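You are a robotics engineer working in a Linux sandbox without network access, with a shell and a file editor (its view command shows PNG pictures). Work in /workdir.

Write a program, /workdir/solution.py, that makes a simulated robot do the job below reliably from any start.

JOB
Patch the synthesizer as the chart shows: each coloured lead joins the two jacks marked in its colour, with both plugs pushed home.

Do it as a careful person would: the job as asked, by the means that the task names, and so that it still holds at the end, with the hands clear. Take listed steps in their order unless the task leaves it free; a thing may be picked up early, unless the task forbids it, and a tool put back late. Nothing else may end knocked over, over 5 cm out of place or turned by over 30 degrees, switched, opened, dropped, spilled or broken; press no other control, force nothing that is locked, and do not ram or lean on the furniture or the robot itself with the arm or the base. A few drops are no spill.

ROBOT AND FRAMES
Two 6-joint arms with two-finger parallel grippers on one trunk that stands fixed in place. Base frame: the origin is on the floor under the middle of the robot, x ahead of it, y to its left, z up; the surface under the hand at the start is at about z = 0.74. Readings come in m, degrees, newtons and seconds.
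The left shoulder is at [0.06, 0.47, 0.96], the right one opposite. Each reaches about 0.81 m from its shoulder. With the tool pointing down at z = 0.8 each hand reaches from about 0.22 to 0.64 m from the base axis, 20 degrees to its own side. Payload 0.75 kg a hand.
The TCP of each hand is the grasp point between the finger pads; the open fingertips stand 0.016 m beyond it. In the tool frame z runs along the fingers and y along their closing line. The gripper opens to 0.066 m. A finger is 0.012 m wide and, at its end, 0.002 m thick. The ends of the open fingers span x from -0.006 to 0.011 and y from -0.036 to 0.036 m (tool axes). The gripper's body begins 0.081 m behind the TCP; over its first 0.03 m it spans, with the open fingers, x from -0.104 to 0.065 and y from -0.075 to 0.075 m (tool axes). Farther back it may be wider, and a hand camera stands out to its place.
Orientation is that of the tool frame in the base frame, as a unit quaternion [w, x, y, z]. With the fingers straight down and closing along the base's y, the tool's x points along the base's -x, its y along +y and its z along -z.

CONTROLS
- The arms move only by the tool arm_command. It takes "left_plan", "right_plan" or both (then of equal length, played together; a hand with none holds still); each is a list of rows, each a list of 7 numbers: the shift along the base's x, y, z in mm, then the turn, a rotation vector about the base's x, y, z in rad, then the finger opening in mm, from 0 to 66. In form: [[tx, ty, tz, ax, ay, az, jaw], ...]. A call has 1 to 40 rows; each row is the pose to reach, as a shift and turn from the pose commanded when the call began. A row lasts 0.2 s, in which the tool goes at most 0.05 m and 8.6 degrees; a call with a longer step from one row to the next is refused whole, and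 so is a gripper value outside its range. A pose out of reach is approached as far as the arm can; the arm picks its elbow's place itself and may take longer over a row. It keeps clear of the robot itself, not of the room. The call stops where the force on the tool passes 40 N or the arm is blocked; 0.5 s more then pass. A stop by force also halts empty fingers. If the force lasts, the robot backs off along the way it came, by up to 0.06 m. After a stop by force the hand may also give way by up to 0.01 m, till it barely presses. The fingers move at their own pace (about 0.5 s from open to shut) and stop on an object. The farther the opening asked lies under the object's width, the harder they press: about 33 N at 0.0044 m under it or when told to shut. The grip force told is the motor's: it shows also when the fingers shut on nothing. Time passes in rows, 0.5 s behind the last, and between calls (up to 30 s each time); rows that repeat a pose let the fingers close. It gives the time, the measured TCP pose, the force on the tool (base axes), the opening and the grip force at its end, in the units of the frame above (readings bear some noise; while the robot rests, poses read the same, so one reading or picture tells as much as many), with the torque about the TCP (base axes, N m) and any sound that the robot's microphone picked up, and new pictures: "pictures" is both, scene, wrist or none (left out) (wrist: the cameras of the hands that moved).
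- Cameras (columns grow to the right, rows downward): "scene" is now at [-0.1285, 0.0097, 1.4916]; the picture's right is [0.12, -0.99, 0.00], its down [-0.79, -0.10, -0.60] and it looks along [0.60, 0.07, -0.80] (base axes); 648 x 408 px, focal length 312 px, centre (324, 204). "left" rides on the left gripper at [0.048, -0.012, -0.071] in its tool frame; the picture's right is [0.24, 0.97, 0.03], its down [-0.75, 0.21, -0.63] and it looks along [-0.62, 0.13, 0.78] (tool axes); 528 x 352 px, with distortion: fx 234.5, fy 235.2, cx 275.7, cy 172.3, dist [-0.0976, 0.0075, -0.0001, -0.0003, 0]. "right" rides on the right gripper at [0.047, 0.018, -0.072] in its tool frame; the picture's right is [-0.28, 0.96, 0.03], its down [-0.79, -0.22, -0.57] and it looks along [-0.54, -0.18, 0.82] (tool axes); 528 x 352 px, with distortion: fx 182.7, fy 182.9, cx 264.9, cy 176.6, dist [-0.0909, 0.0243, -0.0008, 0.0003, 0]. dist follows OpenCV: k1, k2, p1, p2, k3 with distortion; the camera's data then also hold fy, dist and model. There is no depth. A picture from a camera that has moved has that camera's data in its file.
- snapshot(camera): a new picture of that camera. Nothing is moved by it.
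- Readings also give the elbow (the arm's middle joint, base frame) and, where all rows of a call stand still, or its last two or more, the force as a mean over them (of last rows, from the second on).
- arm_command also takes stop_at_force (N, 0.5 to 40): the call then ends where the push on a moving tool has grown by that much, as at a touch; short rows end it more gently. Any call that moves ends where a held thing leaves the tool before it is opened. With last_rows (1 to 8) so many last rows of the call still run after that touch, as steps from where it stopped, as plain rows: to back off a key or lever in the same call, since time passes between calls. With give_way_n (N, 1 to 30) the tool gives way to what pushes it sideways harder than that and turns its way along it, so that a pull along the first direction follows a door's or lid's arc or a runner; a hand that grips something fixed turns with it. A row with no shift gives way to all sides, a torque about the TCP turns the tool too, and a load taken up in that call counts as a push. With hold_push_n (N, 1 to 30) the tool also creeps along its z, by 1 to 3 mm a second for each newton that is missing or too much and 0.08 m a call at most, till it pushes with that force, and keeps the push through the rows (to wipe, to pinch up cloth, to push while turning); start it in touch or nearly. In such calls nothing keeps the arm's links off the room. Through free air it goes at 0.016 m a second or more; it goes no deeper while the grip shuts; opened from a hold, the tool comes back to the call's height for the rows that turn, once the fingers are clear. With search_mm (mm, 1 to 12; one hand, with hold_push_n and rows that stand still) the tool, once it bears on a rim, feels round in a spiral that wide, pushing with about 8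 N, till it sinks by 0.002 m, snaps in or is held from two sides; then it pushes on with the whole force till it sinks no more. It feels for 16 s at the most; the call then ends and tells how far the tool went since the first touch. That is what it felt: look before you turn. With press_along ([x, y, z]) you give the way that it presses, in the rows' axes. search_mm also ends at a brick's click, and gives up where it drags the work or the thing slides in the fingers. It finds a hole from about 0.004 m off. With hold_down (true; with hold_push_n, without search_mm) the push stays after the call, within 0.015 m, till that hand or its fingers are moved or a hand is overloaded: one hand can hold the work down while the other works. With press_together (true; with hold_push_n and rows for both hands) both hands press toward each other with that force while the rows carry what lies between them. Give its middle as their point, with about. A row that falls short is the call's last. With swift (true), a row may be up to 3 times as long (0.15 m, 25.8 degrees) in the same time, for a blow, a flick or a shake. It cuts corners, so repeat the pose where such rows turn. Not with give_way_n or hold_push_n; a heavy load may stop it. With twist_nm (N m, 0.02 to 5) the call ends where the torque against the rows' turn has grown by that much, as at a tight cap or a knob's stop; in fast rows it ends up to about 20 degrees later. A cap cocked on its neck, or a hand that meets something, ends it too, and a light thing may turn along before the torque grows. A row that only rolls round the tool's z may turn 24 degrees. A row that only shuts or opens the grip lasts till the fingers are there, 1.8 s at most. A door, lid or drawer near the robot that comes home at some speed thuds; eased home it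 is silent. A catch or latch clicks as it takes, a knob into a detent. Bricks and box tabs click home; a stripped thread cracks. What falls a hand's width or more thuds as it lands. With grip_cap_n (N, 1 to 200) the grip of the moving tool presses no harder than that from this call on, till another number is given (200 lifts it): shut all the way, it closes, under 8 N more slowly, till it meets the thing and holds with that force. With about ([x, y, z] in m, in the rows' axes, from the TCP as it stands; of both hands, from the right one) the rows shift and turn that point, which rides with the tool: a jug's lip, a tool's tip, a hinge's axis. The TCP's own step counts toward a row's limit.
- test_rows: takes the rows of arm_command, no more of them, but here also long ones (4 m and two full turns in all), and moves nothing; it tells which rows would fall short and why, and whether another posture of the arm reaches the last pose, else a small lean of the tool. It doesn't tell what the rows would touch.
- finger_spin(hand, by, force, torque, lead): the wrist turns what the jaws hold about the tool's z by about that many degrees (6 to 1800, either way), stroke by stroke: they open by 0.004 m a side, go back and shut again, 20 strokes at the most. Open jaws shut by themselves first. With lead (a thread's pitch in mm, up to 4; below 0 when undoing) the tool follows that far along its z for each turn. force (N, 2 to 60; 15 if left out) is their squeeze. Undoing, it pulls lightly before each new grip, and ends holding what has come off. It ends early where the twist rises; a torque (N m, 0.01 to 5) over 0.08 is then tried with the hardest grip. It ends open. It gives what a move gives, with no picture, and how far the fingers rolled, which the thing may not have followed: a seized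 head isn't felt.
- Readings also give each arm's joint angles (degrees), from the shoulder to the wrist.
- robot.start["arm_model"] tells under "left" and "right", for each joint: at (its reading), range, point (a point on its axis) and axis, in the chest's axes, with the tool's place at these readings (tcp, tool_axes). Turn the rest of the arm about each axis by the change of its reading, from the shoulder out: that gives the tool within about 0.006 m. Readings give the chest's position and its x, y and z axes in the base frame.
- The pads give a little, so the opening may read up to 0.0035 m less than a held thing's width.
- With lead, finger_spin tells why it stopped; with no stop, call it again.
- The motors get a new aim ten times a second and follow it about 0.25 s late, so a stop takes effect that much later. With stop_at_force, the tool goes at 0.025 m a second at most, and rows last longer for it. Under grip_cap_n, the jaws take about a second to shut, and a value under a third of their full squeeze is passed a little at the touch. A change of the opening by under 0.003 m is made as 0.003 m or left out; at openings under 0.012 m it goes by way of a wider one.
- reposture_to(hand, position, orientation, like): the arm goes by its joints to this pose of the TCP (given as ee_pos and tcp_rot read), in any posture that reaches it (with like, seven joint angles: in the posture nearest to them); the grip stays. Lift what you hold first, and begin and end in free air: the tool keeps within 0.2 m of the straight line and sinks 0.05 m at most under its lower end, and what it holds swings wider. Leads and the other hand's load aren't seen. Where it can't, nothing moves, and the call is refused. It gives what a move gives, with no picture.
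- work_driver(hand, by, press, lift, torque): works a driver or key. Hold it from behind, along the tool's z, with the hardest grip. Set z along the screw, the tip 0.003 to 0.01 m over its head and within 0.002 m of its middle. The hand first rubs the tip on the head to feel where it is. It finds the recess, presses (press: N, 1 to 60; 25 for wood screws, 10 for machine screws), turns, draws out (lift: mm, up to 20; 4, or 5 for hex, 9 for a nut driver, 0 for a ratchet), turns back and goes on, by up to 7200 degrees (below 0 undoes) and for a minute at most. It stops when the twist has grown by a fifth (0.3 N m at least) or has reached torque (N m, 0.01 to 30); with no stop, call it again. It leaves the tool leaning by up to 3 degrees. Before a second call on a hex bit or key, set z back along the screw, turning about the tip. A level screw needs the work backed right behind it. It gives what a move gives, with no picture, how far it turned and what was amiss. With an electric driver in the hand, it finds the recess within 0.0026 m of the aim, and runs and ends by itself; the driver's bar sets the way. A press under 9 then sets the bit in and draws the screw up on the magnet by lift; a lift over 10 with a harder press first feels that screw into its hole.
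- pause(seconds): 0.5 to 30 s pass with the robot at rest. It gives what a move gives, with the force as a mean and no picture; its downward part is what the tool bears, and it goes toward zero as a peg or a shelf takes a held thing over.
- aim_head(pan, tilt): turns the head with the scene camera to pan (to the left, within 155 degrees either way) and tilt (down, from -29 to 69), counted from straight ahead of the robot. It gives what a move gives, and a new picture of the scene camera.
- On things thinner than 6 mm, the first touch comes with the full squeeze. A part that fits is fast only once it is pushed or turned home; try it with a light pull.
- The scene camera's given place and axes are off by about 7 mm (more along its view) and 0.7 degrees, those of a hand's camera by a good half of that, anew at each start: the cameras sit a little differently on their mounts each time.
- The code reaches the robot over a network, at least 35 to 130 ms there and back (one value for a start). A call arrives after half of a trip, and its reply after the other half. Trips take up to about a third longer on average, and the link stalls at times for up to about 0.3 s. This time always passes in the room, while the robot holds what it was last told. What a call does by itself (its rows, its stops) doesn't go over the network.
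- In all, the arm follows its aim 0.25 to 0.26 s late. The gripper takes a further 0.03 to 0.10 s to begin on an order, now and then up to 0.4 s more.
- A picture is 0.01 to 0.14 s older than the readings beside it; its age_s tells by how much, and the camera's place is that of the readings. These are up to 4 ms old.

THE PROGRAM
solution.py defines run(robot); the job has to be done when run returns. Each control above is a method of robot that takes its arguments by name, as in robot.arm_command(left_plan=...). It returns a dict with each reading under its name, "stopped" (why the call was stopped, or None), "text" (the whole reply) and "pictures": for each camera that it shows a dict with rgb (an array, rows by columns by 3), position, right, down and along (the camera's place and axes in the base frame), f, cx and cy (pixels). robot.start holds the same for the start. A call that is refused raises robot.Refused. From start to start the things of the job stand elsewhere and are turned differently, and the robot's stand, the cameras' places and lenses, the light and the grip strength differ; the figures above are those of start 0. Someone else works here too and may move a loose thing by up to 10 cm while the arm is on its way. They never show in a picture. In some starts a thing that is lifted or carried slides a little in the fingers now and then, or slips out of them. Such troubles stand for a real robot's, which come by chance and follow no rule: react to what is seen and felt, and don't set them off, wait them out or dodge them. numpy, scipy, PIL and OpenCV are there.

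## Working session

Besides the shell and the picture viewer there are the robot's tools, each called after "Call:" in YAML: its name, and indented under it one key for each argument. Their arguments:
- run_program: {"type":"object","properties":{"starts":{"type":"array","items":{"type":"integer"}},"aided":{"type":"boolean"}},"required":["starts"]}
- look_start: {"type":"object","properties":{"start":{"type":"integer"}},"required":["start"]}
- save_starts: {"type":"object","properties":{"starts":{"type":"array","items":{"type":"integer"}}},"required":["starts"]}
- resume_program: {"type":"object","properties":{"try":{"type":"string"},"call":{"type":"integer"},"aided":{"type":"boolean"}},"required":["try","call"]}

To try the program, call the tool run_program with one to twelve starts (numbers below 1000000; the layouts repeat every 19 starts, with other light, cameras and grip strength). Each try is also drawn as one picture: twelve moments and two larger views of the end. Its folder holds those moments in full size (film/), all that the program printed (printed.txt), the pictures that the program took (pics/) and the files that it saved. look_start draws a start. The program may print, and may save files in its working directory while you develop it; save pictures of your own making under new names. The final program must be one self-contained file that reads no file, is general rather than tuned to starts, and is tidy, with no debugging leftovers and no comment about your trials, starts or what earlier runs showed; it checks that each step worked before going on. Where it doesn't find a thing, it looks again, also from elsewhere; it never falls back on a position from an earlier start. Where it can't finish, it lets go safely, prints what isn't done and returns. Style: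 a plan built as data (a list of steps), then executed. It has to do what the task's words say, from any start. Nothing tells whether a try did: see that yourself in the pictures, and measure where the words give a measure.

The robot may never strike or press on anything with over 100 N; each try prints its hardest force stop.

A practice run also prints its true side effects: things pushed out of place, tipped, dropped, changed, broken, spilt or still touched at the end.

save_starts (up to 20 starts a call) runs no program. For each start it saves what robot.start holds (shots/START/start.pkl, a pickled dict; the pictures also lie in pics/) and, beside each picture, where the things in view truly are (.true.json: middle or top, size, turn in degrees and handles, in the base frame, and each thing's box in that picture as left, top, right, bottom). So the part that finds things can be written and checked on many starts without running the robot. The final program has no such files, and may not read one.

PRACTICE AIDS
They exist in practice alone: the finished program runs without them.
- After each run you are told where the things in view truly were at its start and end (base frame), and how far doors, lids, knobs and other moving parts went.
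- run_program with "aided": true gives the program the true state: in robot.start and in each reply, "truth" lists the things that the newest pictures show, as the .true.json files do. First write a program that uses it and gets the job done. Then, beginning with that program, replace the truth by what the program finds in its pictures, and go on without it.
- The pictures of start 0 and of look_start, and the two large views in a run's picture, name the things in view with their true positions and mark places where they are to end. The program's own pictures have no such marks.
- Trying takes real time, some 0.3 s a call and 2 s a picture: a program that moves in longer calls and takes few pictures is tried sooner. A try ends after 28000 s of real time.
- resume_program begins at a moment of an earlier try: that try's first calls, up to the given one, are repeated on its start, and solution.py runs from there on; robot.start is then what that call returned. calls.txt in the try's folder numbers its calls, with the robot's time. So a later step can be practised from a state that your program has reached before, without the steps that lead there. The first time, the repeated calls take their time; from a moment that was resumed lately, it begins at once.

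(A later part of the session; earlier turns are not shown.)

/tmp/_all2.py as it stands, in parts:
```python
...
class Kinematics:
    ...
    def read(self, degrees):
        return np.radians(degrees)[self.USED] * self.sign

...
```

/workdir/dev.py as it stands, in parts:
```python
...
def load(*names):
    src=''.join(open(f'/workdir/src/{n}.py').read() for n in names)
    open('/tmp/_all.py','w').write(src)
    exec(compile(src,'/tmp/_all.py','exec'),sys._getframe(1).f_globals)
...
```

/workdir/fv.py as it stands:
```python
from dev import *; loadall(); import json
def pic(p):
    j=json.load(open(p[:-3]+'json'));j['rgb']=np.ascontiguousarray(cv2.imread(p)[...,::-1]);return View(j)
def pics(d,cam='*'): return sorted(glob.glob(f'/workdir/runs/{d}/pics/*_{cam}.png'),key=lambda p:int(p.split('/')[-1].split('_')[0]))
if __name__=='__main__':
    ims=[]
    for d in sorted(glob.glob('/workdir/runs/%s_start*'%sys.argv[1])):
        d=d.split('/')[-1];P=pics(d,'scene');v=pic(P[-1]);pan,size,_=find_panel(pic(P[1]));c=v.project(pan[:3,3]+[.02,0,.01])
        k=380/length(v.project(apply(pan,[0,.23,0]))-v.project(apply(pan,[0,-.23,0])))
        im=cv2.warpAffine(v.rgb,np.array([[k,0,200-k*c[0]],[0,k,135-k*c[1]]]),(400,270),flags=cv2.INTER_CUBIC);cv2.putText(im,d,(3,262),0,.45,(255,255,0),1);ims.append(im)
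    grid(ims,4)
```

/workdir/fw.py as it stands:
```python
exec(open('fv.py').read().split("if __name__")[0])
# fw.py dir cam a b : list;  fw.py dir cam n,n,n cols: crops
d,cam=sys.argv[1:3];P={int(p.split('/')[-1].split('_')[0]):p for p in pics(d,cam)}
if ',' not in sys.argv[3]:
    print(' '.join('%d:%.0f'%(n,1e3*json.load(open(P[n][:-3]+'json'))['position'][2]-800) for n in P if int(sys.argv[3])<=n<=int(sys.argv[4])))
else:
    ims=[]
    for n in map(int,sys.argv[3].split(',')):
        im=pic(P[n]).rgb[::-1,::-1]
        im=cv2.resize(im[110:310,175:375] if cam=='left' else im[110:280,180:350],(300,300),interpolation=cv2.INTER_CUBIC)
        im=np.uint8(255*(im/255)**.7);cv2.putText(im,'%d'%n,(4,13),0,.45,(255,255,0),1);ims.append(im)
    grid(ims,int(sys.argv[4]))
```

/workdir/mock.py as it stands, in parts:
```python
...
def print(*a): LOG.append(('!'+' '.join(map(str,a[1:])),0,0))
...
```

```bash
cd /workdir && python fw.py 048_start165 left 464,467,507,563,584,623,677,697,737,769,789,833,888,891 6; python - <<'EOF'
import glob,json
def show(d,a,b):
    P=sorted(glob.glob(f'/workdir/runs/{d}/pics/*.json'),key=lambda p:int(p.split('/')[-1].split('_')[0]))
    print(d,[(p.split('/')[-1][:-5],[round(x*1e3) for x in json.load(open(p))['position']]) if 'scene' not in p else p.split('/')[-1][:-5] for p in P if a<=int(p.split('/')[-1].split('_')[0])<=b])
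show('048_start185',845,965)
show('048_start159',585,622)
print(open('/workdir/runs/048_start159/calls.txt').read().split('\n')[575:592])
print(open('/workdir/runs/048_start158/calls.txt').read().split('\n')[1253:1267])
show('048_start158',1280,1312)
EOF
```

```text
048_start185 [('848_right', [421, -33, 1232]), ('849_left', [395, 153, 1269]), '850_scene', ('853_left', [418, 5, 936]), ('854_left', [418, 5, 936]), ('858_left', [418, 4, 908]), '862_scene', ('865_left', [418, 4, 939]), ('866_left', [418, 4, 939]), ('870_left', [417, 4, 906]), '874_scene', ('877_left', [419, 3, 942]), ('878_left', [419, 3, 942]), ('881_left', [416, 4, 901]), '885_scene', ('891_left', [417, 4, 933]), ('892_left', [417, 4, 933]), ('896_left', [415, 2, 906]), '900_scene', ('904_left', [418, 4, 939]), ('905_left', [418, 4, 939]), ('908_left', [418, 4, 907]), '912_scene', ('916_left', [417, 3, 938]), ('917_left', [417, 3, 938]), ('920_left', [417, 4, 907]), '924_scene', ('927_left', [416, 3, 939]), ('928_left', [416, 3, 938]), ('932_left', [415, 4, 903]), '938_scene', ('942_left', [420, 6, 937]), ('948_right', [372, -31, 1222]), ('949_left', [406, 153, 1249]), ('953_left', [319, 296, 1286]), ('955_left', [286, 231, 1275]), ('961_right', [270, 56, 1188]), ('962_left', [301, 210, 1274]), ('965_right', [249, 59, 968])]
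048_start159 [('586_left', [313, 185, 1056]), ('592_right', [213, -38, 930]), ('593_left', [292, 146, 1068]), ('595_right', [353, -18, 986]), ('597_right', [283, 24, 937]), '600_scene', ('603_left', [321, 179, 942]), ('604_left', [321, 179, 942]), ('607_left', [323, 178, 909])]
['576 942.5 s arm_command', '577 943.9 s arm_command', '578 945.3 s arm_command', '579 946.7 s arm_command', '580 948.7 s arm_command', '581 949.7 s arm_command', '582 951.2 s arm_command', '583 952.6 s arm_command', '584 954.2 s arm_command', '585 955.0 s reposture_to', '586 955.9 s arm_command', '587 956.7 s reposture_to', '588 959.0 s arm_command', '589 960.4 s arm_command', '590 961.8 s arm_command', '591 966.8 s arm_command', '592 966.9 s snapshot']
['1254 1990.8 s arm_command', '1255 1992.1 s arm_command', '1256 1993.5 s arm_command', '1257 1995.3 s arm_command', '1258 1997.2 s arm_command', '1259 1998.2 s arm_command', '1260 1999.6 s arm_command', '1261 2001.0 s arm_command', '1262 2002.6 s arm_command', '1263 2003.4 s reposture_to', '1264 2004.8 s arm_command', '1265 2006.2 s arm_command', '1266 2011.3 s arm_command', '1267 2011.3 s snapshot']
048_start158 [('1280_right', [418, -78, 1017]), '1283_scene', ('1286_left', [334, 118, 940]), ('1287_left', [334, 118, 940]), ('1290_left', [333, 120, 909])]
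```

View /workdir/v/a.png

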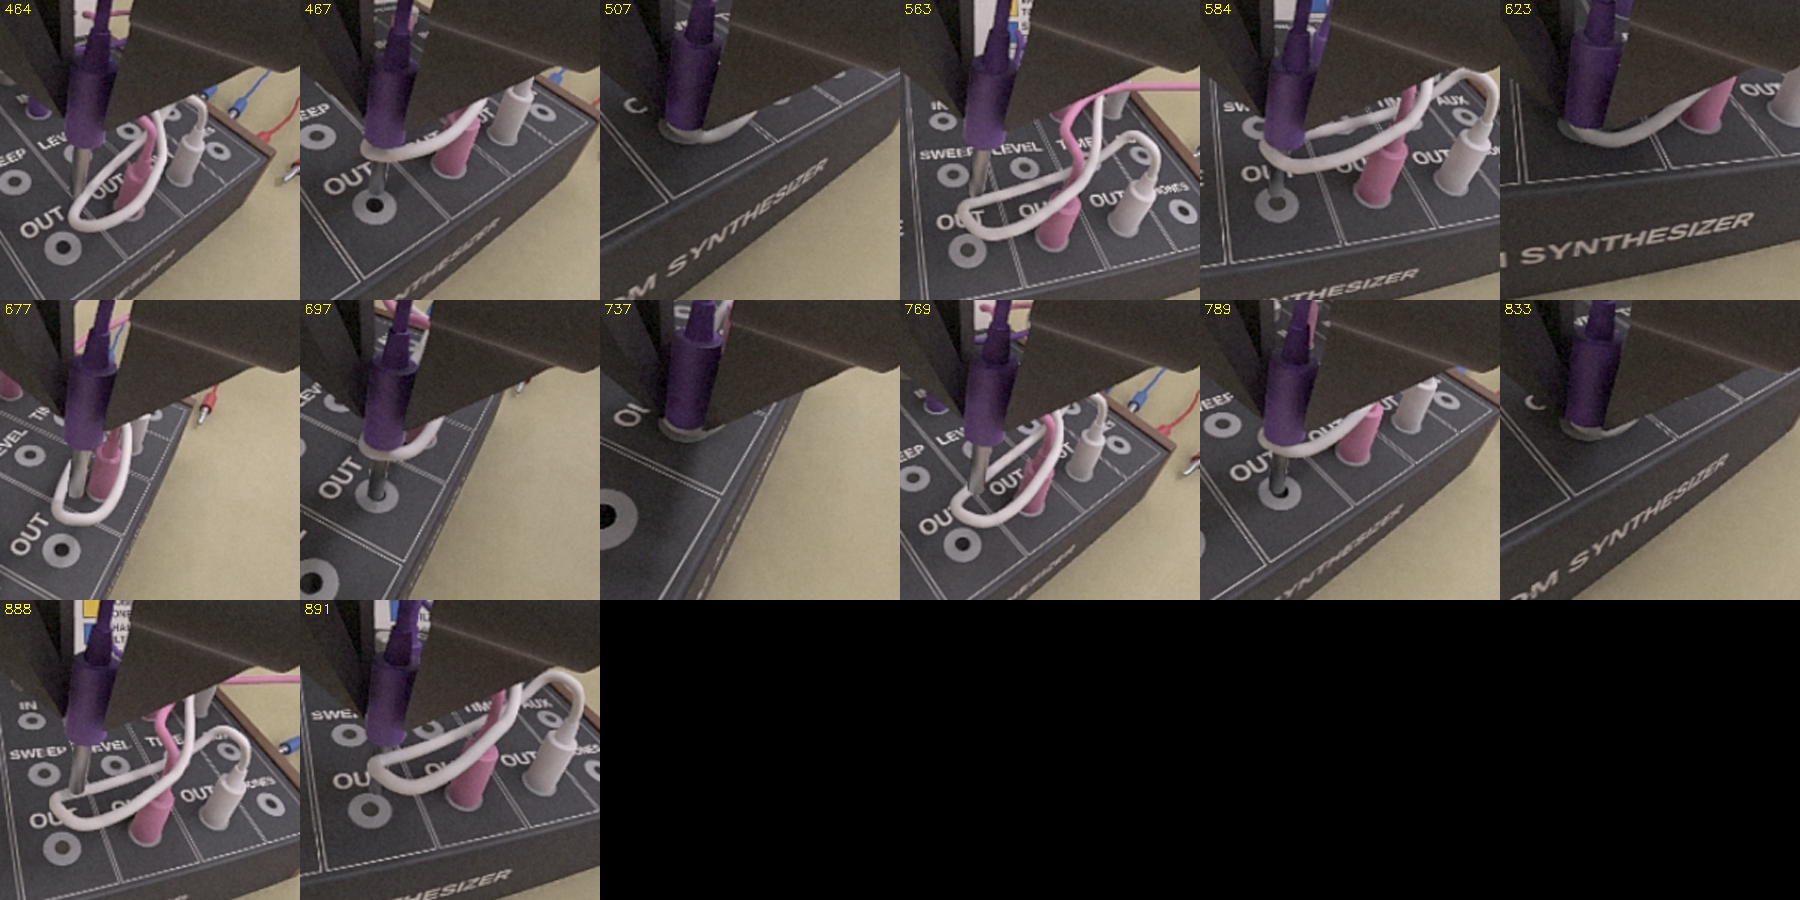

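```bash
cd /workdir && cmp solution.py solution_048.py && wc -l solution.py && cat src/seat.py
```

```text
2389 solution.py


# ---------------------------------------------------------------------------------------------- plugging in

DIPS = np.array([(0, 0, 0), (0, 0, 0), (2, 0, 0), (-2, 0, 0), (0, 1.8, 0), (0, -1.8, 0)]) / 1000    # ahead and left of the aim
FIRST_PUSH = 14.0    # N


def plan_seating(rig, arm, jack, held=None):
    """The heading and slant with which an arm best plugs into a jack, facing the other arm, and their cost."""
    room, wish = rig.room, -0.9 * arm.side + 0.5 * np.sin(2.1 * rig.room.tries[jack])

    def cost(v):
        home = room.home(jack, v[:, 0])
        tool = grasp(home, READY, v[:, 1]) if held is None else home @ inverse(held)
        return (arm_crowding(room, arm, arm.kin.solve(tool), 22, wading=0.05) + ((v[:, 0] - wish) / 0.8) ** 2
                + arm.kin.strain(arm.kin.solve(shifted(tool, UP * 0.1))) + ((v[:, 1] - 0.4) / 0.15) ** 2
                + excess(v[:, 1], SLANTS[1] - 0.05, 0.04))

    return minimise(cost, [bearing(room.jacks[jack] - arm.kin.shoulder), 0.4], [0.7, 0.12], 200, 5)


class Seating:
    """One plug's way into one jack."""

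    def __init__(self, rig, arm, colour, jack):
        self.rig, self.arm, self.colour, self.pin = rig, arm, colour, PIN_LENGTH * rig.room.size
        self.forward, self.slant = plan_seating(rig, arm, jack, arm.held)[0][0], min(np.arcsin(arm.held[0, 2]), 0.46)
        self.tries = rig.room.tries[jack]
        self.home = rig.room.home(jack, self.forward)
        self.fix = pose()                    # turns the arm's own idea of a pose into the true one
        self.aim, self.steer = None, None    # joint aims with the tip at the jack's mouth, and their change as it shifts
        self.entry = None                    # the tool's pose as the tip came to the panel

    def over(self, height, aside=0.0):
        """The tool pose with the plug's tip this high over the jack."""
        return inverse(self.fix) @ shifted(self.home, UP * (self.pin + height) + aside) @ inverse(self.arm.held)

    def waiting(self):
        """Joint angles well above the jack."""
        highs = self.arm.kin.solve(np.array([self.over(0.09), self.over(0.07)]))
        return highs[np.argmin(self.arm.kin.strain(highs) + [0, 2])]

    @property
    def tip(self):
        return apply(self.fix @ self.arm.tool @ self.arm.held, UP * self.pin) - self.home[:3, 3]

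    def see_jacks(self):
        view = self.rig.look(self.arm)
        seen = sight_panel(view.at(self.fix @ view.place), self.rig.room.panel, self.rig.room.size, (0.005, 0.003))
        if seen:
            self.fix = seen[0].place @ inverse(view.place)

    def cable_near(self):
        """Whether the newest picture shows a coloured cable over the jack's ring."""
        ring = apply(inverse(self.fix), self.home[:3, 3] + UP * 0.002 + heading(np.arange(40) * np.pi / 20) * 0.0075)
        rgb = sample(cv2.blur(self.arm.view.rgb, (3, 3)), self.arm.view.project(ring)) * self.arm.tint.gain
        return np.mean((length(chroma(rgb)) > 0.25) & (rgb.max(axis=1) > 35)) > 0.06

    def firm(self, play=0.0009):
        """Where the plug is seen in the fingers; None if it has slid."""
        held, slid = see_held(self.rig, self.arm, self.colour)
        return held if (0.002 if slid is None else slid) < play * (1 + self.tries) else None

    def stir(self):
        """Come down in circles, to part the cables that pass over the jack; the plug's body would take them down with it."""
        circles = zip(np.linspace(0.04, 0.008, 36), heading(self.forward + np.arange(36) * np.pi / 6) * 0.013)
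        self.rig.go(self.arm, *[self.over(*place) for place in circles], self.over(0.012), speed=0.04, free=False)
        self.rig.go(self.arm, self.over(0.008))

    def brush(self, reach, height):
        """Push cables that lie on the panel away from the jack with the plug's tip, in strokes to all sides."""
        for way in heading(self.forward + np.arange(5) * 0.8 * np.pi):
            self.rig.go(self.arm, self.over(0.012), self.over(height), speed=0.04)
            self.rig.go(self.arm, self.over(height, way * reach), speed=0.025, free=False)
            self.rig.go(self.arm, self.over(0.012, way * reach))
        self.rig.go(self.arm, self.over(0.014), self.over(0.007), speed=0.04)

    def take_aim(self):
        """Come down over the jack and clear it. Work out how to steer the tip from there with the sticky waist at rest."""
        arm = self.arm
        self.rig.go(arm, self.over(0.04))
        held = self.firm()
        if held is None:
            return False
        arm.held = held
        self.see_jacks()
        self.stir()
        self.see_jacks()
        for reach, anyway in ((0.014, False), (0.023, self.tries)):
            if anyway or self.cable_near():
                self.brush(reach, 0.0015 + 0.0005 * (self.tries % 3))
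                self.see_jacks()
                if self.firm(0.0025) is None:
                    return False
        axes, pivots = arm.kin.axes(arm.q)
        slope = np.hstack([np.cross(axes, apply(arm.tool @ arm.held, UP * self.pin) - pivots), 0.02 * axes])
        self.steer = np.pad(np.linalg.pinv(slope[1:])[:3], ((0, 0), (1, 0)))
        self.aim = np.r_[arm.reading[0], arm.kin.solve(arm.aim)[1:]] - self.tip @ self.steer
        return True

    def stroke(self, aside, height):
        """Rise and come straight down to a height; tell what the tip missed that place by."""
        heights = np.r_[0.008, 0.02, np.linspace(0.02, height, 4 + (height < 0))]
        self.rig.command({self.arm: self.arm.kin.forward(self.aim + (aside + np.outer(heights, UP)) @ self.steer)})
        self.entry = shifted(self.arm.tool, -UP * self.tip[2])
        return self.tip - aside - UP * height

    def find_hole(self):
        """Dip the tip into the jack, after rehearsing the stroke in the air. Dragged, it would turn the plug in the fingers."""
        arm, self.rig.snapped = self.arm, False
        for dip, aside in enumerate(DIPS @ about(Z, -self.forward)):
            for rehearsal in range(5):
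                miss = self.stroke(aside, 0.006)
                self.aim -= miss @ self.steer * (0.5 if dip + rehearsal else 0.9)
                if length(miss * [1, 1, 0.4]) < 0.0007:
                    break
            self.stroke(aside, -0.002)
            for force in (6.0, 9.0, 12.0):
                self.press([force] * 2)
                if self.tip[2] < -0.006:
                    self.press([FIRST_PUSH] * 2)
                    return self.tip[2] < -0.0105
            if self.firm(0.0015) is None:
                break
            sight = apply(arm.tool @ arm.held, UP * self.pin) - arm.view.eye
            error = sight / sight[2] * np.clip(self.tip[2] + 0.0005, -0.002, 0.003) * 0.8 / (1 + dip) ** 2
            arm.held, self.aim = shifted(arm.held, -error @ arm.tool[:3, :3]), self.aim + error @ self.steer
        return False

    def press(self, newtons, rocking=0.0):
        """Push down with these forces, one a row, while rocking the plug about the jack."""
        place = apply(inverse(self.fix), self.home[:3, 3])
        leans = rocking * heading(np.arange(len(newtons)) * 0.8) * np.hanning(len(newtons))[:, None] ** 0.3
        tool = shifted(self.entry, UP * (self.tip[2] - 0.002 * (newtons[-1] > 0 > self.tip[2] + 0.003)))
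        path = self.arm.kin.solve(pose(turn(leans), place) @ shifted(tool, -place))
        self.rig.play({self.arm: path}, np.outer(newtons, self.arm.kin.torques(path[0], place, -UP)))

    def push(self, limit, extra):
        """Push harder, up to `limit` (N), while the plug does not go on, until it is heard to snap in. Over the last
        stretch, where a cable may be caught under its body, push only by `extra` (N) harder."""
        force, most, stalls, gone = FIRST_PUSH, np.inf, 0, np.inf
        for _ in range(16):
            left = self.tip[2] + self.pin
            if self.rig.snapped or stalls > 1 or left < -0.004 or length(self.tip[:2]) > 0.007:
                break
            most = min(most, force + extra) if left < 0.006 else most
            if gone < 0.002:
                spare = limit - max(force + 2, length(self.arm.force))
                stalls += (spare < 4 or force == most) and gone < 0.001
                force = min(force + min(4, spare), most)
            self.press([force] * (10 if stalls else 2), 0.015 * stalls)
            gone = left - self.tip[2] - self.pin
        if self.rig.snapped:
            self.press([np.clip(force, FIRST_PUSH + 3, 25)] * (4 if force < 20 else 12), 0.02 * (force > 20))
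        self.press(np.linspace(force, 0, 5)[1:])

    def see_standing(self):
        """The pose, by the arm's own idea, of the plug that stands in the jack between the fingers, or None."""
        guess = inverse(self.fix @ self.arm.tool) @ shifted(self.home, UP * 0.003)
        plug = see_own(self.rig, self.arm, self.colour, guess, [0.003, 0.003, 0.0007, 0.001, 0.006])
        return None if plug is None else self.arm.tool @ plug

    def take_anew(self):
        """Grip the plug afresh where it stands. That eases it if it is jammed, and undoes any slide of the fingers."""
        rig, arm, plug = self.rig, self.arm, self.see_standing()
        let_go(rig, arm, 23)
        rig.fix_aim(arm)
        plug = inverse(self.fix) @ shifted(self.home, UP * max(self.tip[2] + self.pin, 0.003)) if plug is None else plug
        rig.go(arm, grasp(shifted(plug, -UP * 0.001), READY, self.slant), free=False)
        close_on(rig, arm, READY, plug, UP)
        self.entry = shifted(arm.tool, -UP * self.tip[2])

    def push_home(self):
        """Push with one fresh grip after another for as long as the plug gets deeper; tell whether it has snapped in."""
        heights = [np.inf] * 2
        for effort in range(0, 28, 4):
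            attempt(self.push, min(26 + effort, 32), 4 + effort + self.tries ** 2)
            if self.rig.snapped:
                return True
            self.take_anew()
            heights.append(self.tip[2])
            if heights[-1] > heights[-3] - 0.001:
                break
        return False

    def pull_out(self):
        """Rock the plug out of the jack; the fingers may slip off on the way."""
        rig, arm = self.rig, self.arm
        for _ in range(3):
            tool = arm.tool
            for force in np.arange(10, 26, 3):
                if self.tip[2] < -0.012 and arm.grips(READY):
                    self.press([-force] * 12, 0.025)
            if self.tip[2] > -0.012 and arm.grips(READY):
                rig.go(arm, self.over(0.014), free=False)
            if not arm.grips(READY):
                let_go(rig, arm, 23)
            elif self.tip[2] > 0.002:
                return True
            rig.go(arm, shifted(tool, UP * 0.006), free=False)
            self.take_anew()
        return False


def drop_cable(rig, helper):
    if helper.hold is BY_CABLE:
        let_go(rig, helper, BY_CABLE.jaw)
        withdraw(rig, helper, 2)


def cover(ends, middles, jacks):
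    """How much a lead's loop lies over some jacks, for each of these places of its middle in the panel's frame."""
    legs = np.hstack([np.linspace(JACKS[end], middles * LEVEL, 16, axis=1) for end in ends])
    return np.exp(-length(legs[:, :, None] - JACKS[list(jacks)]).min(axis=1) / 0.015).sum(axis=1)


def lay_cable(rig, helper, later):
    """Draw the lead's loop out flat toward the front and let it go there, clear of the jacks that are needed later."""
    room, worker = rig.room, rig.other(helper)
    tails = [room.tail(room.home(jack)) for jack in room.ends]
    centre = room.jacks[room.ends].mean(axis=0)

    def cost(v):
        middles, q = upright(v), holding(helper, upright(v))
        local = apply(inverse(room.panel), v[:, :3])
        return (crowding(rig, {helper: q}, {helper: BY_CABLE.jaw}, fixed=parked(worker)) + 0.3 * length(q - helper.q) ** 2
                + excess(-room.gap(v[:, :3]), -0.04, 0.01) + ((local[:, 2] - 0.05) / 0.02) ** 2 + (middles[:, 2, 2] / 0.6) ** 2
                + sum(excess(spare, 0.02, 0.03) for spare in leg_slacks(tails, middles))
                + 6 * cover(room.ends, local / room.size, later) + excess(unit(v[:, :3] - centre) @ room.panel[:3, 0], -0.5, 0.4))

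    guesses = [[*centre + [-0.09, 0.04 * helper.side, 0.07], 0.9 * helper.side * np.sin(a), 0.9 * np.cos(a), -helper.side * a]
               for a in (0.6, 1.3)]
    values = feasible(rig, cost, guesses, [0.03, 0.05, 0.02, 0.3, 0.3, 0.4], 500, 10)
    travel(rig, {helper: holding(helper, upright(values)), worker: parked(worker)})
    room.loops.append(apply(inverse(room.panel), 0.55 * centre + 0.45 * values[:3]))    # it springs back this far
    let_go(rig, helper, BY_CABLE.jaw)
    withdraw(rig, helper, 2)
    tool = shifted(helper.tool, UP * 0.04)    # a loop that springs up clings to a finger until it hangs straight between the two
    goal = nearby(rig, helper, tool @ pose(position=apply(inverse(tool), centre) * [0, 1, 0]), 0.003)
    follow(rig, {helper: np.linspace(helper.q, goal, 7)[1:]}, 0.08)
    withdraw(rig, helper, 2)


def plug_in(rig, arm, colour, jack):
    """Put the held plug into a jack and push it until it snaps home."""
    track_panel(rig)
    room, helper, seating = rig.room, rig.other(arm), Seating(rig, arm, colour, jack)
    high = seating.waiting()
    travel(rig, {arm: high, helper: plan_waiting(rig, helper, seating.home, high) if helper.hold else parked(helper)}, 0.15)
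    entered = seating.take_aim() and seating.find_hole()
    snapped = entered and seating.push_home()
    if not entered or (not snapped and seating.tries < 6 and seating.pull_out()):
        room.tries[jack] += 1
        rig.go(arm, seating.over(0.04))
        drop_cable(rig, helper)
        withdraw(rig, arm, 3)
        show_plug(rig, arm, colour)
        if seating.tries % 3 == 1:
            arm.hold = ASKEW
        raise Trouble("the %s plug does not %s" % (colour, "go home" if entered else "find its jack"))
    if not (snapped or seating.push_home()):
        room.loose.add(jack)
    room.seated[jack] = colour
    let_go(rig, arm, 23)
    rig.fix_aim(arm)
    rig.go(arm, shifted(arm.tool, UP * 0.02))
    withdraw(rig, arm, 2 if helper.hold else 4)


def unplug(rig, arm, colour):
    """Where a lead's fallen end cannot be picked up, draw its other plug out again and lift the lead by that."""
    room, jack = rig.room, rig.room.anchor
    arm.held, arm.jaw = inverse(grasp(pose(), READY, plan_seating(rig, arm, jack)[0][1])), READY.jaw
    room.tries[jack] += bool(rig.retries)
    seating = Seating(rig, arm, colour, jack)
    travel(rig, {arm: seating.waiting(), rig.other(arm): parked(rig.other(arm))})
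    for height in (0.025, 0.0):
        rig.go(arm, seating.over(height))
        seating.see_jacks()
    rig.go(arm, seating.over(-seating.pin), speed=0.03, free=False)
    close_on(rig, arm, READY, inverse(seating.fix) @ seating.home, UP)
    seating.take_anew()
    if not seating.pull_out():
        raise Trouble("the %s plug does not come out" % colour)
    del room.seated[jack]
    room.loose.discard(jack)
    lift_lead(rig, arm)
    show_plug(rig, arm, colour)


def plan_waiting(rig, helper, home, high):
    """Joint angles in which the other hand keeps the lead's second plug, or its middle, while a plug goes home."""
    room, low = rig.room, holding(rig.other(helper), home)
    if helper.hold is BY_CABLE:
        place = (home[:3, 3] + room.jacks[room.anchor]) / 2 + [-0.03, 0.09 * helper.side, 0.11]
        lean, play, wary = [0.6 * helper.side, 0.2], 0.6, 0.015
    else:
        place = home[:3, 3] + [-0.13, 0.09 * helper.side, 0.16]
        lean, play, wary = [-0.1 * helper.side, 0.5], 0.25, 0.03

    def cost(v):
        q = holding(helper, upright(v))
        return (crowding(rig, {helper: q}, wary=wary, fixed=low) + 0.5 * crowding(rig, {helper: q}, wary=wary, fixed=high)
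                + excess(-droop(room, upright(v)), -0.2, 0.15) + (length(v[:, :3] - place) / 0.04) ** 2
                + (length(v[:, 3:5] - lean) / play) ** 2)

    return holding(helper, upright(feasible(rig, cost, [[*place, *lean, -helper.side * a] for a in (0.6, 1.3)],
                                            [0.05, 0.05, 0.03, 0.3, 0.3, 0.4], 400, 10)))
```

```bash
cd /workdir && cat src/plan.py && cat src/arm.py
```

```text
# ---------------------------------------------------------------------------------------------- the plan

Step = namedtuple("Step", "colour jacks later")    # join these jacks with this lead, and keep it off the later ones


def make_plan(pairs):
    """The steps, from right to left and from front to back. The left arm plugs in wherever it reaches, so the loops,
    which the right hand lays toward itself, stay behind the work."""
    def rank(colour):
        jacks = JACKS[list(pairs[colour])]
        return round(jacks.sum(axis=0) @ [1.2, 1, 0], 3), jacks[:, 1].min()

    order = sorted(pairs, key=rank)
    return [Step(colour, pairs[colour], [jack for other in order[i + 1:] for jack in pairs[other]])
            for i, colour in enumerate(order)]


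def assign(rig, step):
    """The arm that does a step's plugging, and its jacks: first the one toward the other arm."""
    def cost(arm):
        return sum(plan_seating(rig, arm, jack)[1] for jack in step.jacks) - 0.5 * arm.side

    worker = min(rig.arms, key=cost)
    return worker, sorted(step.jacks, key=lambda jack: rig.room.jacks[jack, 1] * worker.side)


def advance(rig, step, worker, jacks, failures):
    """The next action that a step needs, going by what the hands hold, and its arguments; None once it is done."""
    helper, jacks = rig.other(worker), [jack for jack in jacks if jack not in rig.room.seated]
    if worker.hold is READY:
        aid = catch_other_end if len(jacks) == 2 else take_cable
        return (plug_in, worker, step.colour, jacks[0]) if helper.hold or failures[aid] > 4 else (aid, worker, step.colour)
    if helper.hold is BY_CABLE:
        return lay_cable, helper, step.later
    if not jacks:
        return None,
    if worker.hold and helper.hold:
        return let_go, worker, WIDE
    if helper.hold:
        return hand_over, helper, step.colour, READY, plan_seating(rig, worker, jacks[0])[0][1]
    if worker.hold:
        return hand_over, worker, step.colour, BY_PIN, PIN_SLANT
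    if len(jacks) == 1 and failures[pick_up] > 1 + failures[unplug]:
        return unplug, worker, step.colour
    return pick_up, step.colour, worker


def recover(rig):
    """After a trouble: note what the hands still hold, and take them back into free air."""
    for arm in rig.arms:
        if arm.hold and not arm.grips(arm.hold):
            attempt(let_go, rig, arm, 25)
        attempt(rig.fix_aim, arm)
        attempt(drop_cable, rig, arm)
        if arm.tool[2, 3] < rig.room.panel[2, 3] + 0.12 or arm.stuck:
            attempt(withdraw, rig, arm, 2)
        arm.aim_known, arm.stuck = arm.aim_known and not arm.stuck, False
        attempt(rig.fix_aim, arm)


def empty_hands(rig):
    if all(arm.hold for arm in rig.arms):
        attempt(let_go, rig, min(rig.arms, key=lambda arm: arm.tool[2, 3]), WIDE)
    for arm in rig.arms:
        if arm.hold and not attempt(put_down, rig, arm):
            attempt(let_go, rig, arm, WIDE)
            recover(rig)


def carry_out(rig, step):
    """Work on a step until both its plugs are in, or too much has gone wrong."""
    rig.room.lead, failures, (worker, jacks) = step.colour, Counter(), assign(rig, step)
    while sum(failures.values()) < 16 and failures[pick_up] < 7:
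        action, *arguments = advance(rig, step, worker, jacks, failures)
        if action is None:
            return
        rig.retries = failures[action]
        if action is unplug:
            failures[unplug], failures[catch_other_end] = failures[unplug] + 1, 1
        if not (attempt(action, rig, *arguments) and attempt(rig.check_holds)):
            failures[action] += 1
            recover(rig)
            if action is hand_over and failures[action] % 5 == 0:
                empty_hands(rig)
    empty_hands(rig)


def check_patch(rig):
    """With the arms aside, see whether a plug has come out again: its jack's ring shows, and nothing of its colour."""
    overlook(rig)
    room, view = rig.room, rig.scene
    seen = sight_panel(view, room.panel, room.size, (0.01, 0.01))
    for jack in set(room.seated).intersection(seen[1] if seen else ()):
        body = sample(view.rgb, view.project(room.jacks[jack] + np.outer(np.linspace(0, BODY_LENGTH, 6), UP)))
        if rig.head_tint.likeness(body, room.seated[jack], KNOWN).mean() < 0.1:
            del room.seated[jack]


def run(robot):
    rig = Rig(robot)
    if not any(attempt(survey_room, rig) and attempt(study_chart, rig) for _ in range(3)):
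        print("Not done: no lead is patched")
        return
    plan = make_plan(rig.room.pairs)
    for _ in range(2):    # the second round takes up what the first had to leave
        for step in plan:
            carry_out(rig, step)
        if not attempt(check_patch, rig):
            recover(rig)
            attempt(check_patch, rig)
    for step in plan:
        if any(jack not in rig.room.seated or jack in rig.room.loose for jack in step.jacks):
            print("Not done: the %s lead is not home in both its jacks" % step.colour)


# ---------------------------------------------------------------------------------------------- the arms

STIFFNESS = np.array([45.0, 215.0, 220.0, 55.0, 88.0, 15.0])     # N m per rad that a joint lags its aim
STICTION = np.radians([0.31, 0.53, 0.39, 0.09, 0.07, 0.27])       # lag at which a joint begins to move
SAG = np.array([0.0, 0.64, 0.62, 0.73, 0.78, 0.0])               # share of the arm's weight that makes it sag
WIDE = 66.0


class Arm:
    """One arm: where it truly is, what it holds, and the aims that bring its soft, sticky joints to a place."""

    def __init__(self, hand, start):
        self.hand, self.side = hand, 1 if hand == "left" else -1
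        self.kin = Kinematics(start["arm_model"][hand], pose(np.array(start["chest axes"]).T, start["chest position"]))
        self.offset, self.way, self.lag_error = np.zeros(6), np.zeros(6), np.zeros((2, 6))
        self.jaw, self.tint, self.stuck = WIDE, Tint(), False
        self.hold, self.held = None, None    # the kind of hold on a plug, and that plug's pose in the tool's frame
        self.gripped = None                  # that pose as the fingers shut
        self.picture = start["pictures"][hand]
        self.update(start)
        self.told_mount = self.mount = inverse(self.kin.forward(self.reading)) @ View(self.picture).told
        self.guess_aim()

    def update(self, reply):
        joints = self.kin.read(reply[self.hand + "_joint angles"])
        tool = self.kin.forward(joints)
        axes, pivots = self.kin.axes(joints)
        slope = np.cross(axes, tool[:3, 3] - pivots).T
        self.reading = joints + np.linalg.pinv(slope, 0.05) @ (reply[self.hand + "_ee_pos"] - tool[:3, 3])
        self.opening = reply[self.hand + "_opening"]
        self.force, self.moment = np.array(reply[self.hand + "_force"]), np.array(reply[self.hand + "_moment"])

    def guess_aim(self):
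        self.aim, self.aim_known = self.kin.forward(self.reading), False

    @property
    def q(self):
        return self.reading + self.offset

    @property
    def tool(self):
        return self.kin.forward(self.q)

    @property
    def view(self):
        return View(self.picture, self.tool @ self.mount)

    def grips(self, hold):
        """Whether the shut fingers stand as far apart as they do in this hold."""
        return max(hold.width - 0.0048, 0.0009) < self.opening < hold.width + 0.0025

    def lag(self, q, way):
        """How far the aim has to lie beyond q for joints that arrive there going this way (-1, 0, 1)."""
        learnt = (self.lag_error[0] * (1 - way) + self.lag_error[1] * (1 + way)) / 2
        return -SAG * self.kin.weight(q) / STIFFNESS + way * STICTION + learnt

    def straight(self, *tools):
        """Joint angles along straight lines through tool poses."""
        path = [self.q]
        for tool in tools:
            first = self.kin.forward(path[-1])
            change = np.r_[rotvec(tool[:3, :3] @ first[:3, :3].T), tool[:3, 3] - first[:3, 3]]
            count = 1 + int(max(length(change[:3]) / 0.1, length(change[3:]) / 0.015))
            path.extend(self.kin.solve(nudged(first, np.outer(np.arange(1, count + 1) / count, change))))
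        if self.kin.leeway(np.array(path[1:])).min() < -0.1 or np.abs(np.diff(path, axis=0)).max() > 1.0:
            raise Trouble("the %s arm cannot go straight there" % self.hand)
        return path[1:]

    def aims(self, path, loads):
        """The poses to command for joint angles and added joint torques."""
        aims, last = [], self.q
        for q, load in zip(path, loads):
            moving = np.abs(q - last) > 0.0012
            self.way = np.where(moving, np.sign(q - last), self.way if aims else 0.0)
            last = np.where(moving, q, last)
            aims.append(self.kin.forward(q - self.offset + self.lag(q, self.way) + load / STIFFNESS))
        return aims

    def row(self, aim):
        return np.r_[(aim[:3, 3] - self.aim[:3, 3]) * 1000, rotvec(aim[:3, :3] @ self.aim[:3, :3].T), self.jaw].tolist()

    def learn_lag(self, goal):
        """After a free move, take up what the joints that moved fell short by."""
        short = goal - self.q
        for joint in np.nonzero((self.way != 0) & (np.abs(short) < 0.025))[0]:
            self.lag_error[int(self.way[joint] > 0), joint] += 0.08 * short[joint]
        self.lag_error = np.clip(self.lag_error, -0.015, 0.015)


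class Rig:
    """Both arms and the head, with what is known of the room."""

    def __init__(self, robot):
        self.robot, self.reply = robot, robot.start
        self.arms = [Arm(hand, robot.start) for hand in ("left", "right")]
        self.head_picture, self.head_error, self.head_tint = robot.start["pictures"]["scene"], pose(), Tint()
        self.room, self.snapped = None, False
        self.retries = 0    # how often the action at hand has failed

    def call(self, control, **arguments):
        try:
            self.reply = getattr(self.robot, control)(**arguments)
        except self.robot.Refused as refusal:
            raise Trouble("%s was refused: %s" % (control, refusal))
        for arm in self.arms:
            arm.update(self.reply)
        self.snapped |= "snap" in str(self.reply.get("heard"))
        return self.reply

    def check_holds(self):
        for arm in self.arms:
            if arm.hold and not arm.grips(arm.hold):
                raise Trouble("the %s hand has lost its hold" % arm.hand)

    def other(self, arm):
        return self.arms[arm is self.arms[0]]

    @property
    def scene(self):
        view = View(self.head_picture)
        return view.at(view.told @ self.head_error)

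    def look_round(self):
        self.head_picture = self.robot.snapshot(camera="scene")["pictures"]["scene"]
        return self.scene

    def look(self, arm):
        arm.picture = self.robot.snapshot(camera=arm.hand)["pictures"][arm.hand]
        return arm.view

    def shot(self, arm, colour, part=WHOLE, favour=KNOWN):
        return Shot(self.look(arm), arm.tint, colour, self.room.size, part, favour)

    def fix_aim(self, arm):
        """In free air: give the arm an aim in absolute terms, so that it is known exactly."""
        if not arm.aim_known:
            aim = arm.kin.forward(arm.reading + arm.lag(arm.q, np.zeros(6)))
            self.call("reposture_to", hand=arm.hand, position=aim[:3, 3].tolist(),
                      orientation=np.roll(Rotation.from_matrix(aim[:3, :3]).as_quat(), 1).tolist(),
                      like=list(self.reply[arm.hand + "_joint angles"]))
            arm.aim, arm.aim_known = aim, True

    def command(self, aims):
        """Send one aim a row to each of the given arms."""
        plans = {arm.hand + "_plan": [arm.row(aim) for aim in aims[arm]] for arm in aims}
        steps = np.diff(list(plans.values()), axis=1, prepend=0)
        swift = bool(np.any((length(steps[..., :3]) > 48) | (length(steps[..., 3:6]) > 0.145)))
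        reply = self.call("arm_command", swift=swift, **plans)
        hitch = reply["stopped"] or ("out of reach" in reply["text"] and "out of reach")
        for arm in aims:
            arm.aim = aims[arm][-1]
            if hitch:
                arm.stuck = arm.hand in hitch
                arm.guess_aim()
        if hitch:
            raise Trouble("a move was stopped: %s" % hitch)

    def play(self, paths, loads=0.0):
        """Take arms through one set of joint angles a row."""
        count = max(len(path) for path in paths.values())
        for first in range(0, count, 40):
            part = slice(first, first + 40)
            self.command({arm: arm.aims(path[part], np.broadcast_to(loads, (count, 6))[part]) for arm, path in paths.items()})

    def move(self, paths, speed=0.2, free=True):
        """Take arms along equally many joint waypoints, easing in and out; `speed` is the top speed in m/s."""
        corners = np.array([np.vstack([arm.q, path]) for arm, path in paths.items()]).swapaxes(0, 1)
        dense = np.vstack([corners[:1]] + [np.linspace(a, b, 2 + int(np.abs(b - a).max() / 0.1))[1:]
                                           for a, b in zip(corners, corners[1:])]).swapaxes(0, 1)
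        steps = np.diff([arm.kin.forward(joints) for arm, joints in zip(paths, dense)], axis=1)
        spin = min(0.55, 0.15 + 4 * speed)
        clock = np.r_[0, np.cumsum(1e-6 + np.max([length(steps[..., :3, 3]) / speed,
                                                  length(length(steps[..., :3, :3])) / np.sqrt(2) / spin,
                                                  np.abs(np.diff(dense, axis=1)).max(axis=2) / (1.3 * spin)], axis=(0, 1)))]
        count = int(np.ceil(clock[-1] / 0.2)) + 2
        pace = np.minimum(1, np.minimum(np.arange(1, count + 1) / 2, np.arange(count, 0, -1) / 3 - 0.2))
        times = np.cumsum(pace) / pace.sum() * clock[-1]
        self.play({arm: np.column_stack([np.interp(times, clock, joint) for joint in joints.T])
                   for arm, joints in zip(paths, dense)})
        for arm, path in paths.items():
            if free and arm.aim_known:
                arm.learn_lag(path[-1])

    def go(self, arm, *tools, speed=0.06, free=True):
        self.move({arm: arm.straight(*tools)}, speed, free)

    def grip(self, arm, jaw):
        arm.jaw = float(jaw)
        self.command({arm: [arm.aim]})
```

```bash
cd /workdir && grep -n "^JACKS\|^KNOBS\|^PIN_LENGTH\|^BODY_LENGTH\|^PIN_\|^BODY_\|^READY\|^BY_" src/*.py && cat fw.py && python fw.py 048_start157 left 440 620 | head -80; cat build.py
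```

```text
src/hand.py:5:PIN_SLANT = 1.25       # the angle between the fingers and a plug that they hold by its pin
src/panel.py:7:JACKS = np.array([[(1 - row) * 0.044, (3.5 - column) * 0.040, 0.0]
src/panel.py:9:KNOBS = JACKS[:COLUMNS] + [0.042, 0.0, 0.0]
src/pick.py:8:BY_PIN = Hold(0.020, 0.009, 38.0, 2 * PIN_RADIUS, 0.22, BODY_ONLY)       # to hand it over
src/pick.py:9:BY_BODY = Hold(-0.013, 0.009, 28.0, 2 * BODY_RADIUS, 0.45, ENDS_ONLY)    # crosswise, as it is lifted from the table
src/pick.py:10:READY = Hold(-0.016, 0.009, 28.0, 2 * BODY_RADIUS, 0.025, FRONT_ONLY)    # along the fingers, to plug it in
src/pick.py:12:BY_CABLE = Hold(0.0, 0.005, 36.0, 2 * CABLE_RADIUS, 0.3, WHOLE)          # the cable's middle, to keep it off the jack
src/plug.py:5:PIN_LENGTH, PIN_RADIUS, BODY_LENGTH, BODY_RADIUS, TAIL_LENGTH = 0.028, 0.003, 0.0255, 0.00665, 0.0365
src/plug.py:7:BODY_MIDDLE = np.array([0.0, 0.0, -BODY_LENGTH / 2])
exec(open('fv.py').read().split("if __name__")[0])
# fw.py dir cam a b : list;  fw.py dir cam n,n,n cols: crops
d,cam=sys.argv[1:3];P={int(p.split('/')[-1].split('_')[0]):p for p in pics(d,cam)}
if ',' not in sys.argv[3]:
    print(' '.join('%d:%.0f'%(n,1e3*json.load(open(P[n][:-3]+'json'))['position'][2]-800) for n in P if int(sys.argv[3])<=n<=int(sys.argv[4])))
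else:
    ims=[]
    for n in map(int,sys.argv[3].split(',')):
        im=pic(P[n]).rgb[::-1,::-1]
        im=cv2.resize(im[110:310,175:375] if cam=='left' else im[110:280,180:350],(300,300),interpolation=cv2.INTER_CUBIC)
        im=np.uint8(255*(im/255)**.7);cv2.putText(im,'%d'%n,(4,13),0,.45,(255,255,0),1);ims.append(im)
    grid(ims,int(sys.argv[4]))
450:245 452:269 459:261 470:136 471:136 474:102 505:119 507:116 525:494 527:498 534:499 554:137 555:137 558:104 571:68 582:68 595:65 608:490 612:135 613:135 616:103
import sys,base64,os
# build.py exp [try call]
open('/workdir/solution.py','w').write('def run(robot): print("BUILD FAILED")')
mods=open('/workdir/src/ORDER').read().split()
s=''.join(open(f'/workdir/src/{m}.py').read() for m in mods)
s+=''.join(open(f'/workdir/exp/{e}.py').read() for e in ['harness']+sys.argv[1].split(','))
if len(sys.argv)>2:
    s+=f"\nRESUME_CALL={sys.argv[3]}\nSTATE={base64.b64encode(open(f'/workdir/runs/{sys.argv[2]}/state_{sys.argv[3]}.bin','rb').read())!r}\n"
else: s+="\nRESUME_CALL=0\nSTATE=None\n"
s+="LEADS=%s\nLIMIT=%s\n"%(os.environ.get('LEADS',9),os.environ.get('LIMIT',12))
s+="FORCE=%r\n"%os.environ.get("FORCE","").split()
open('/workdir/solution.py','w').write(s)
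compile(s,'solution.py','exec')
```

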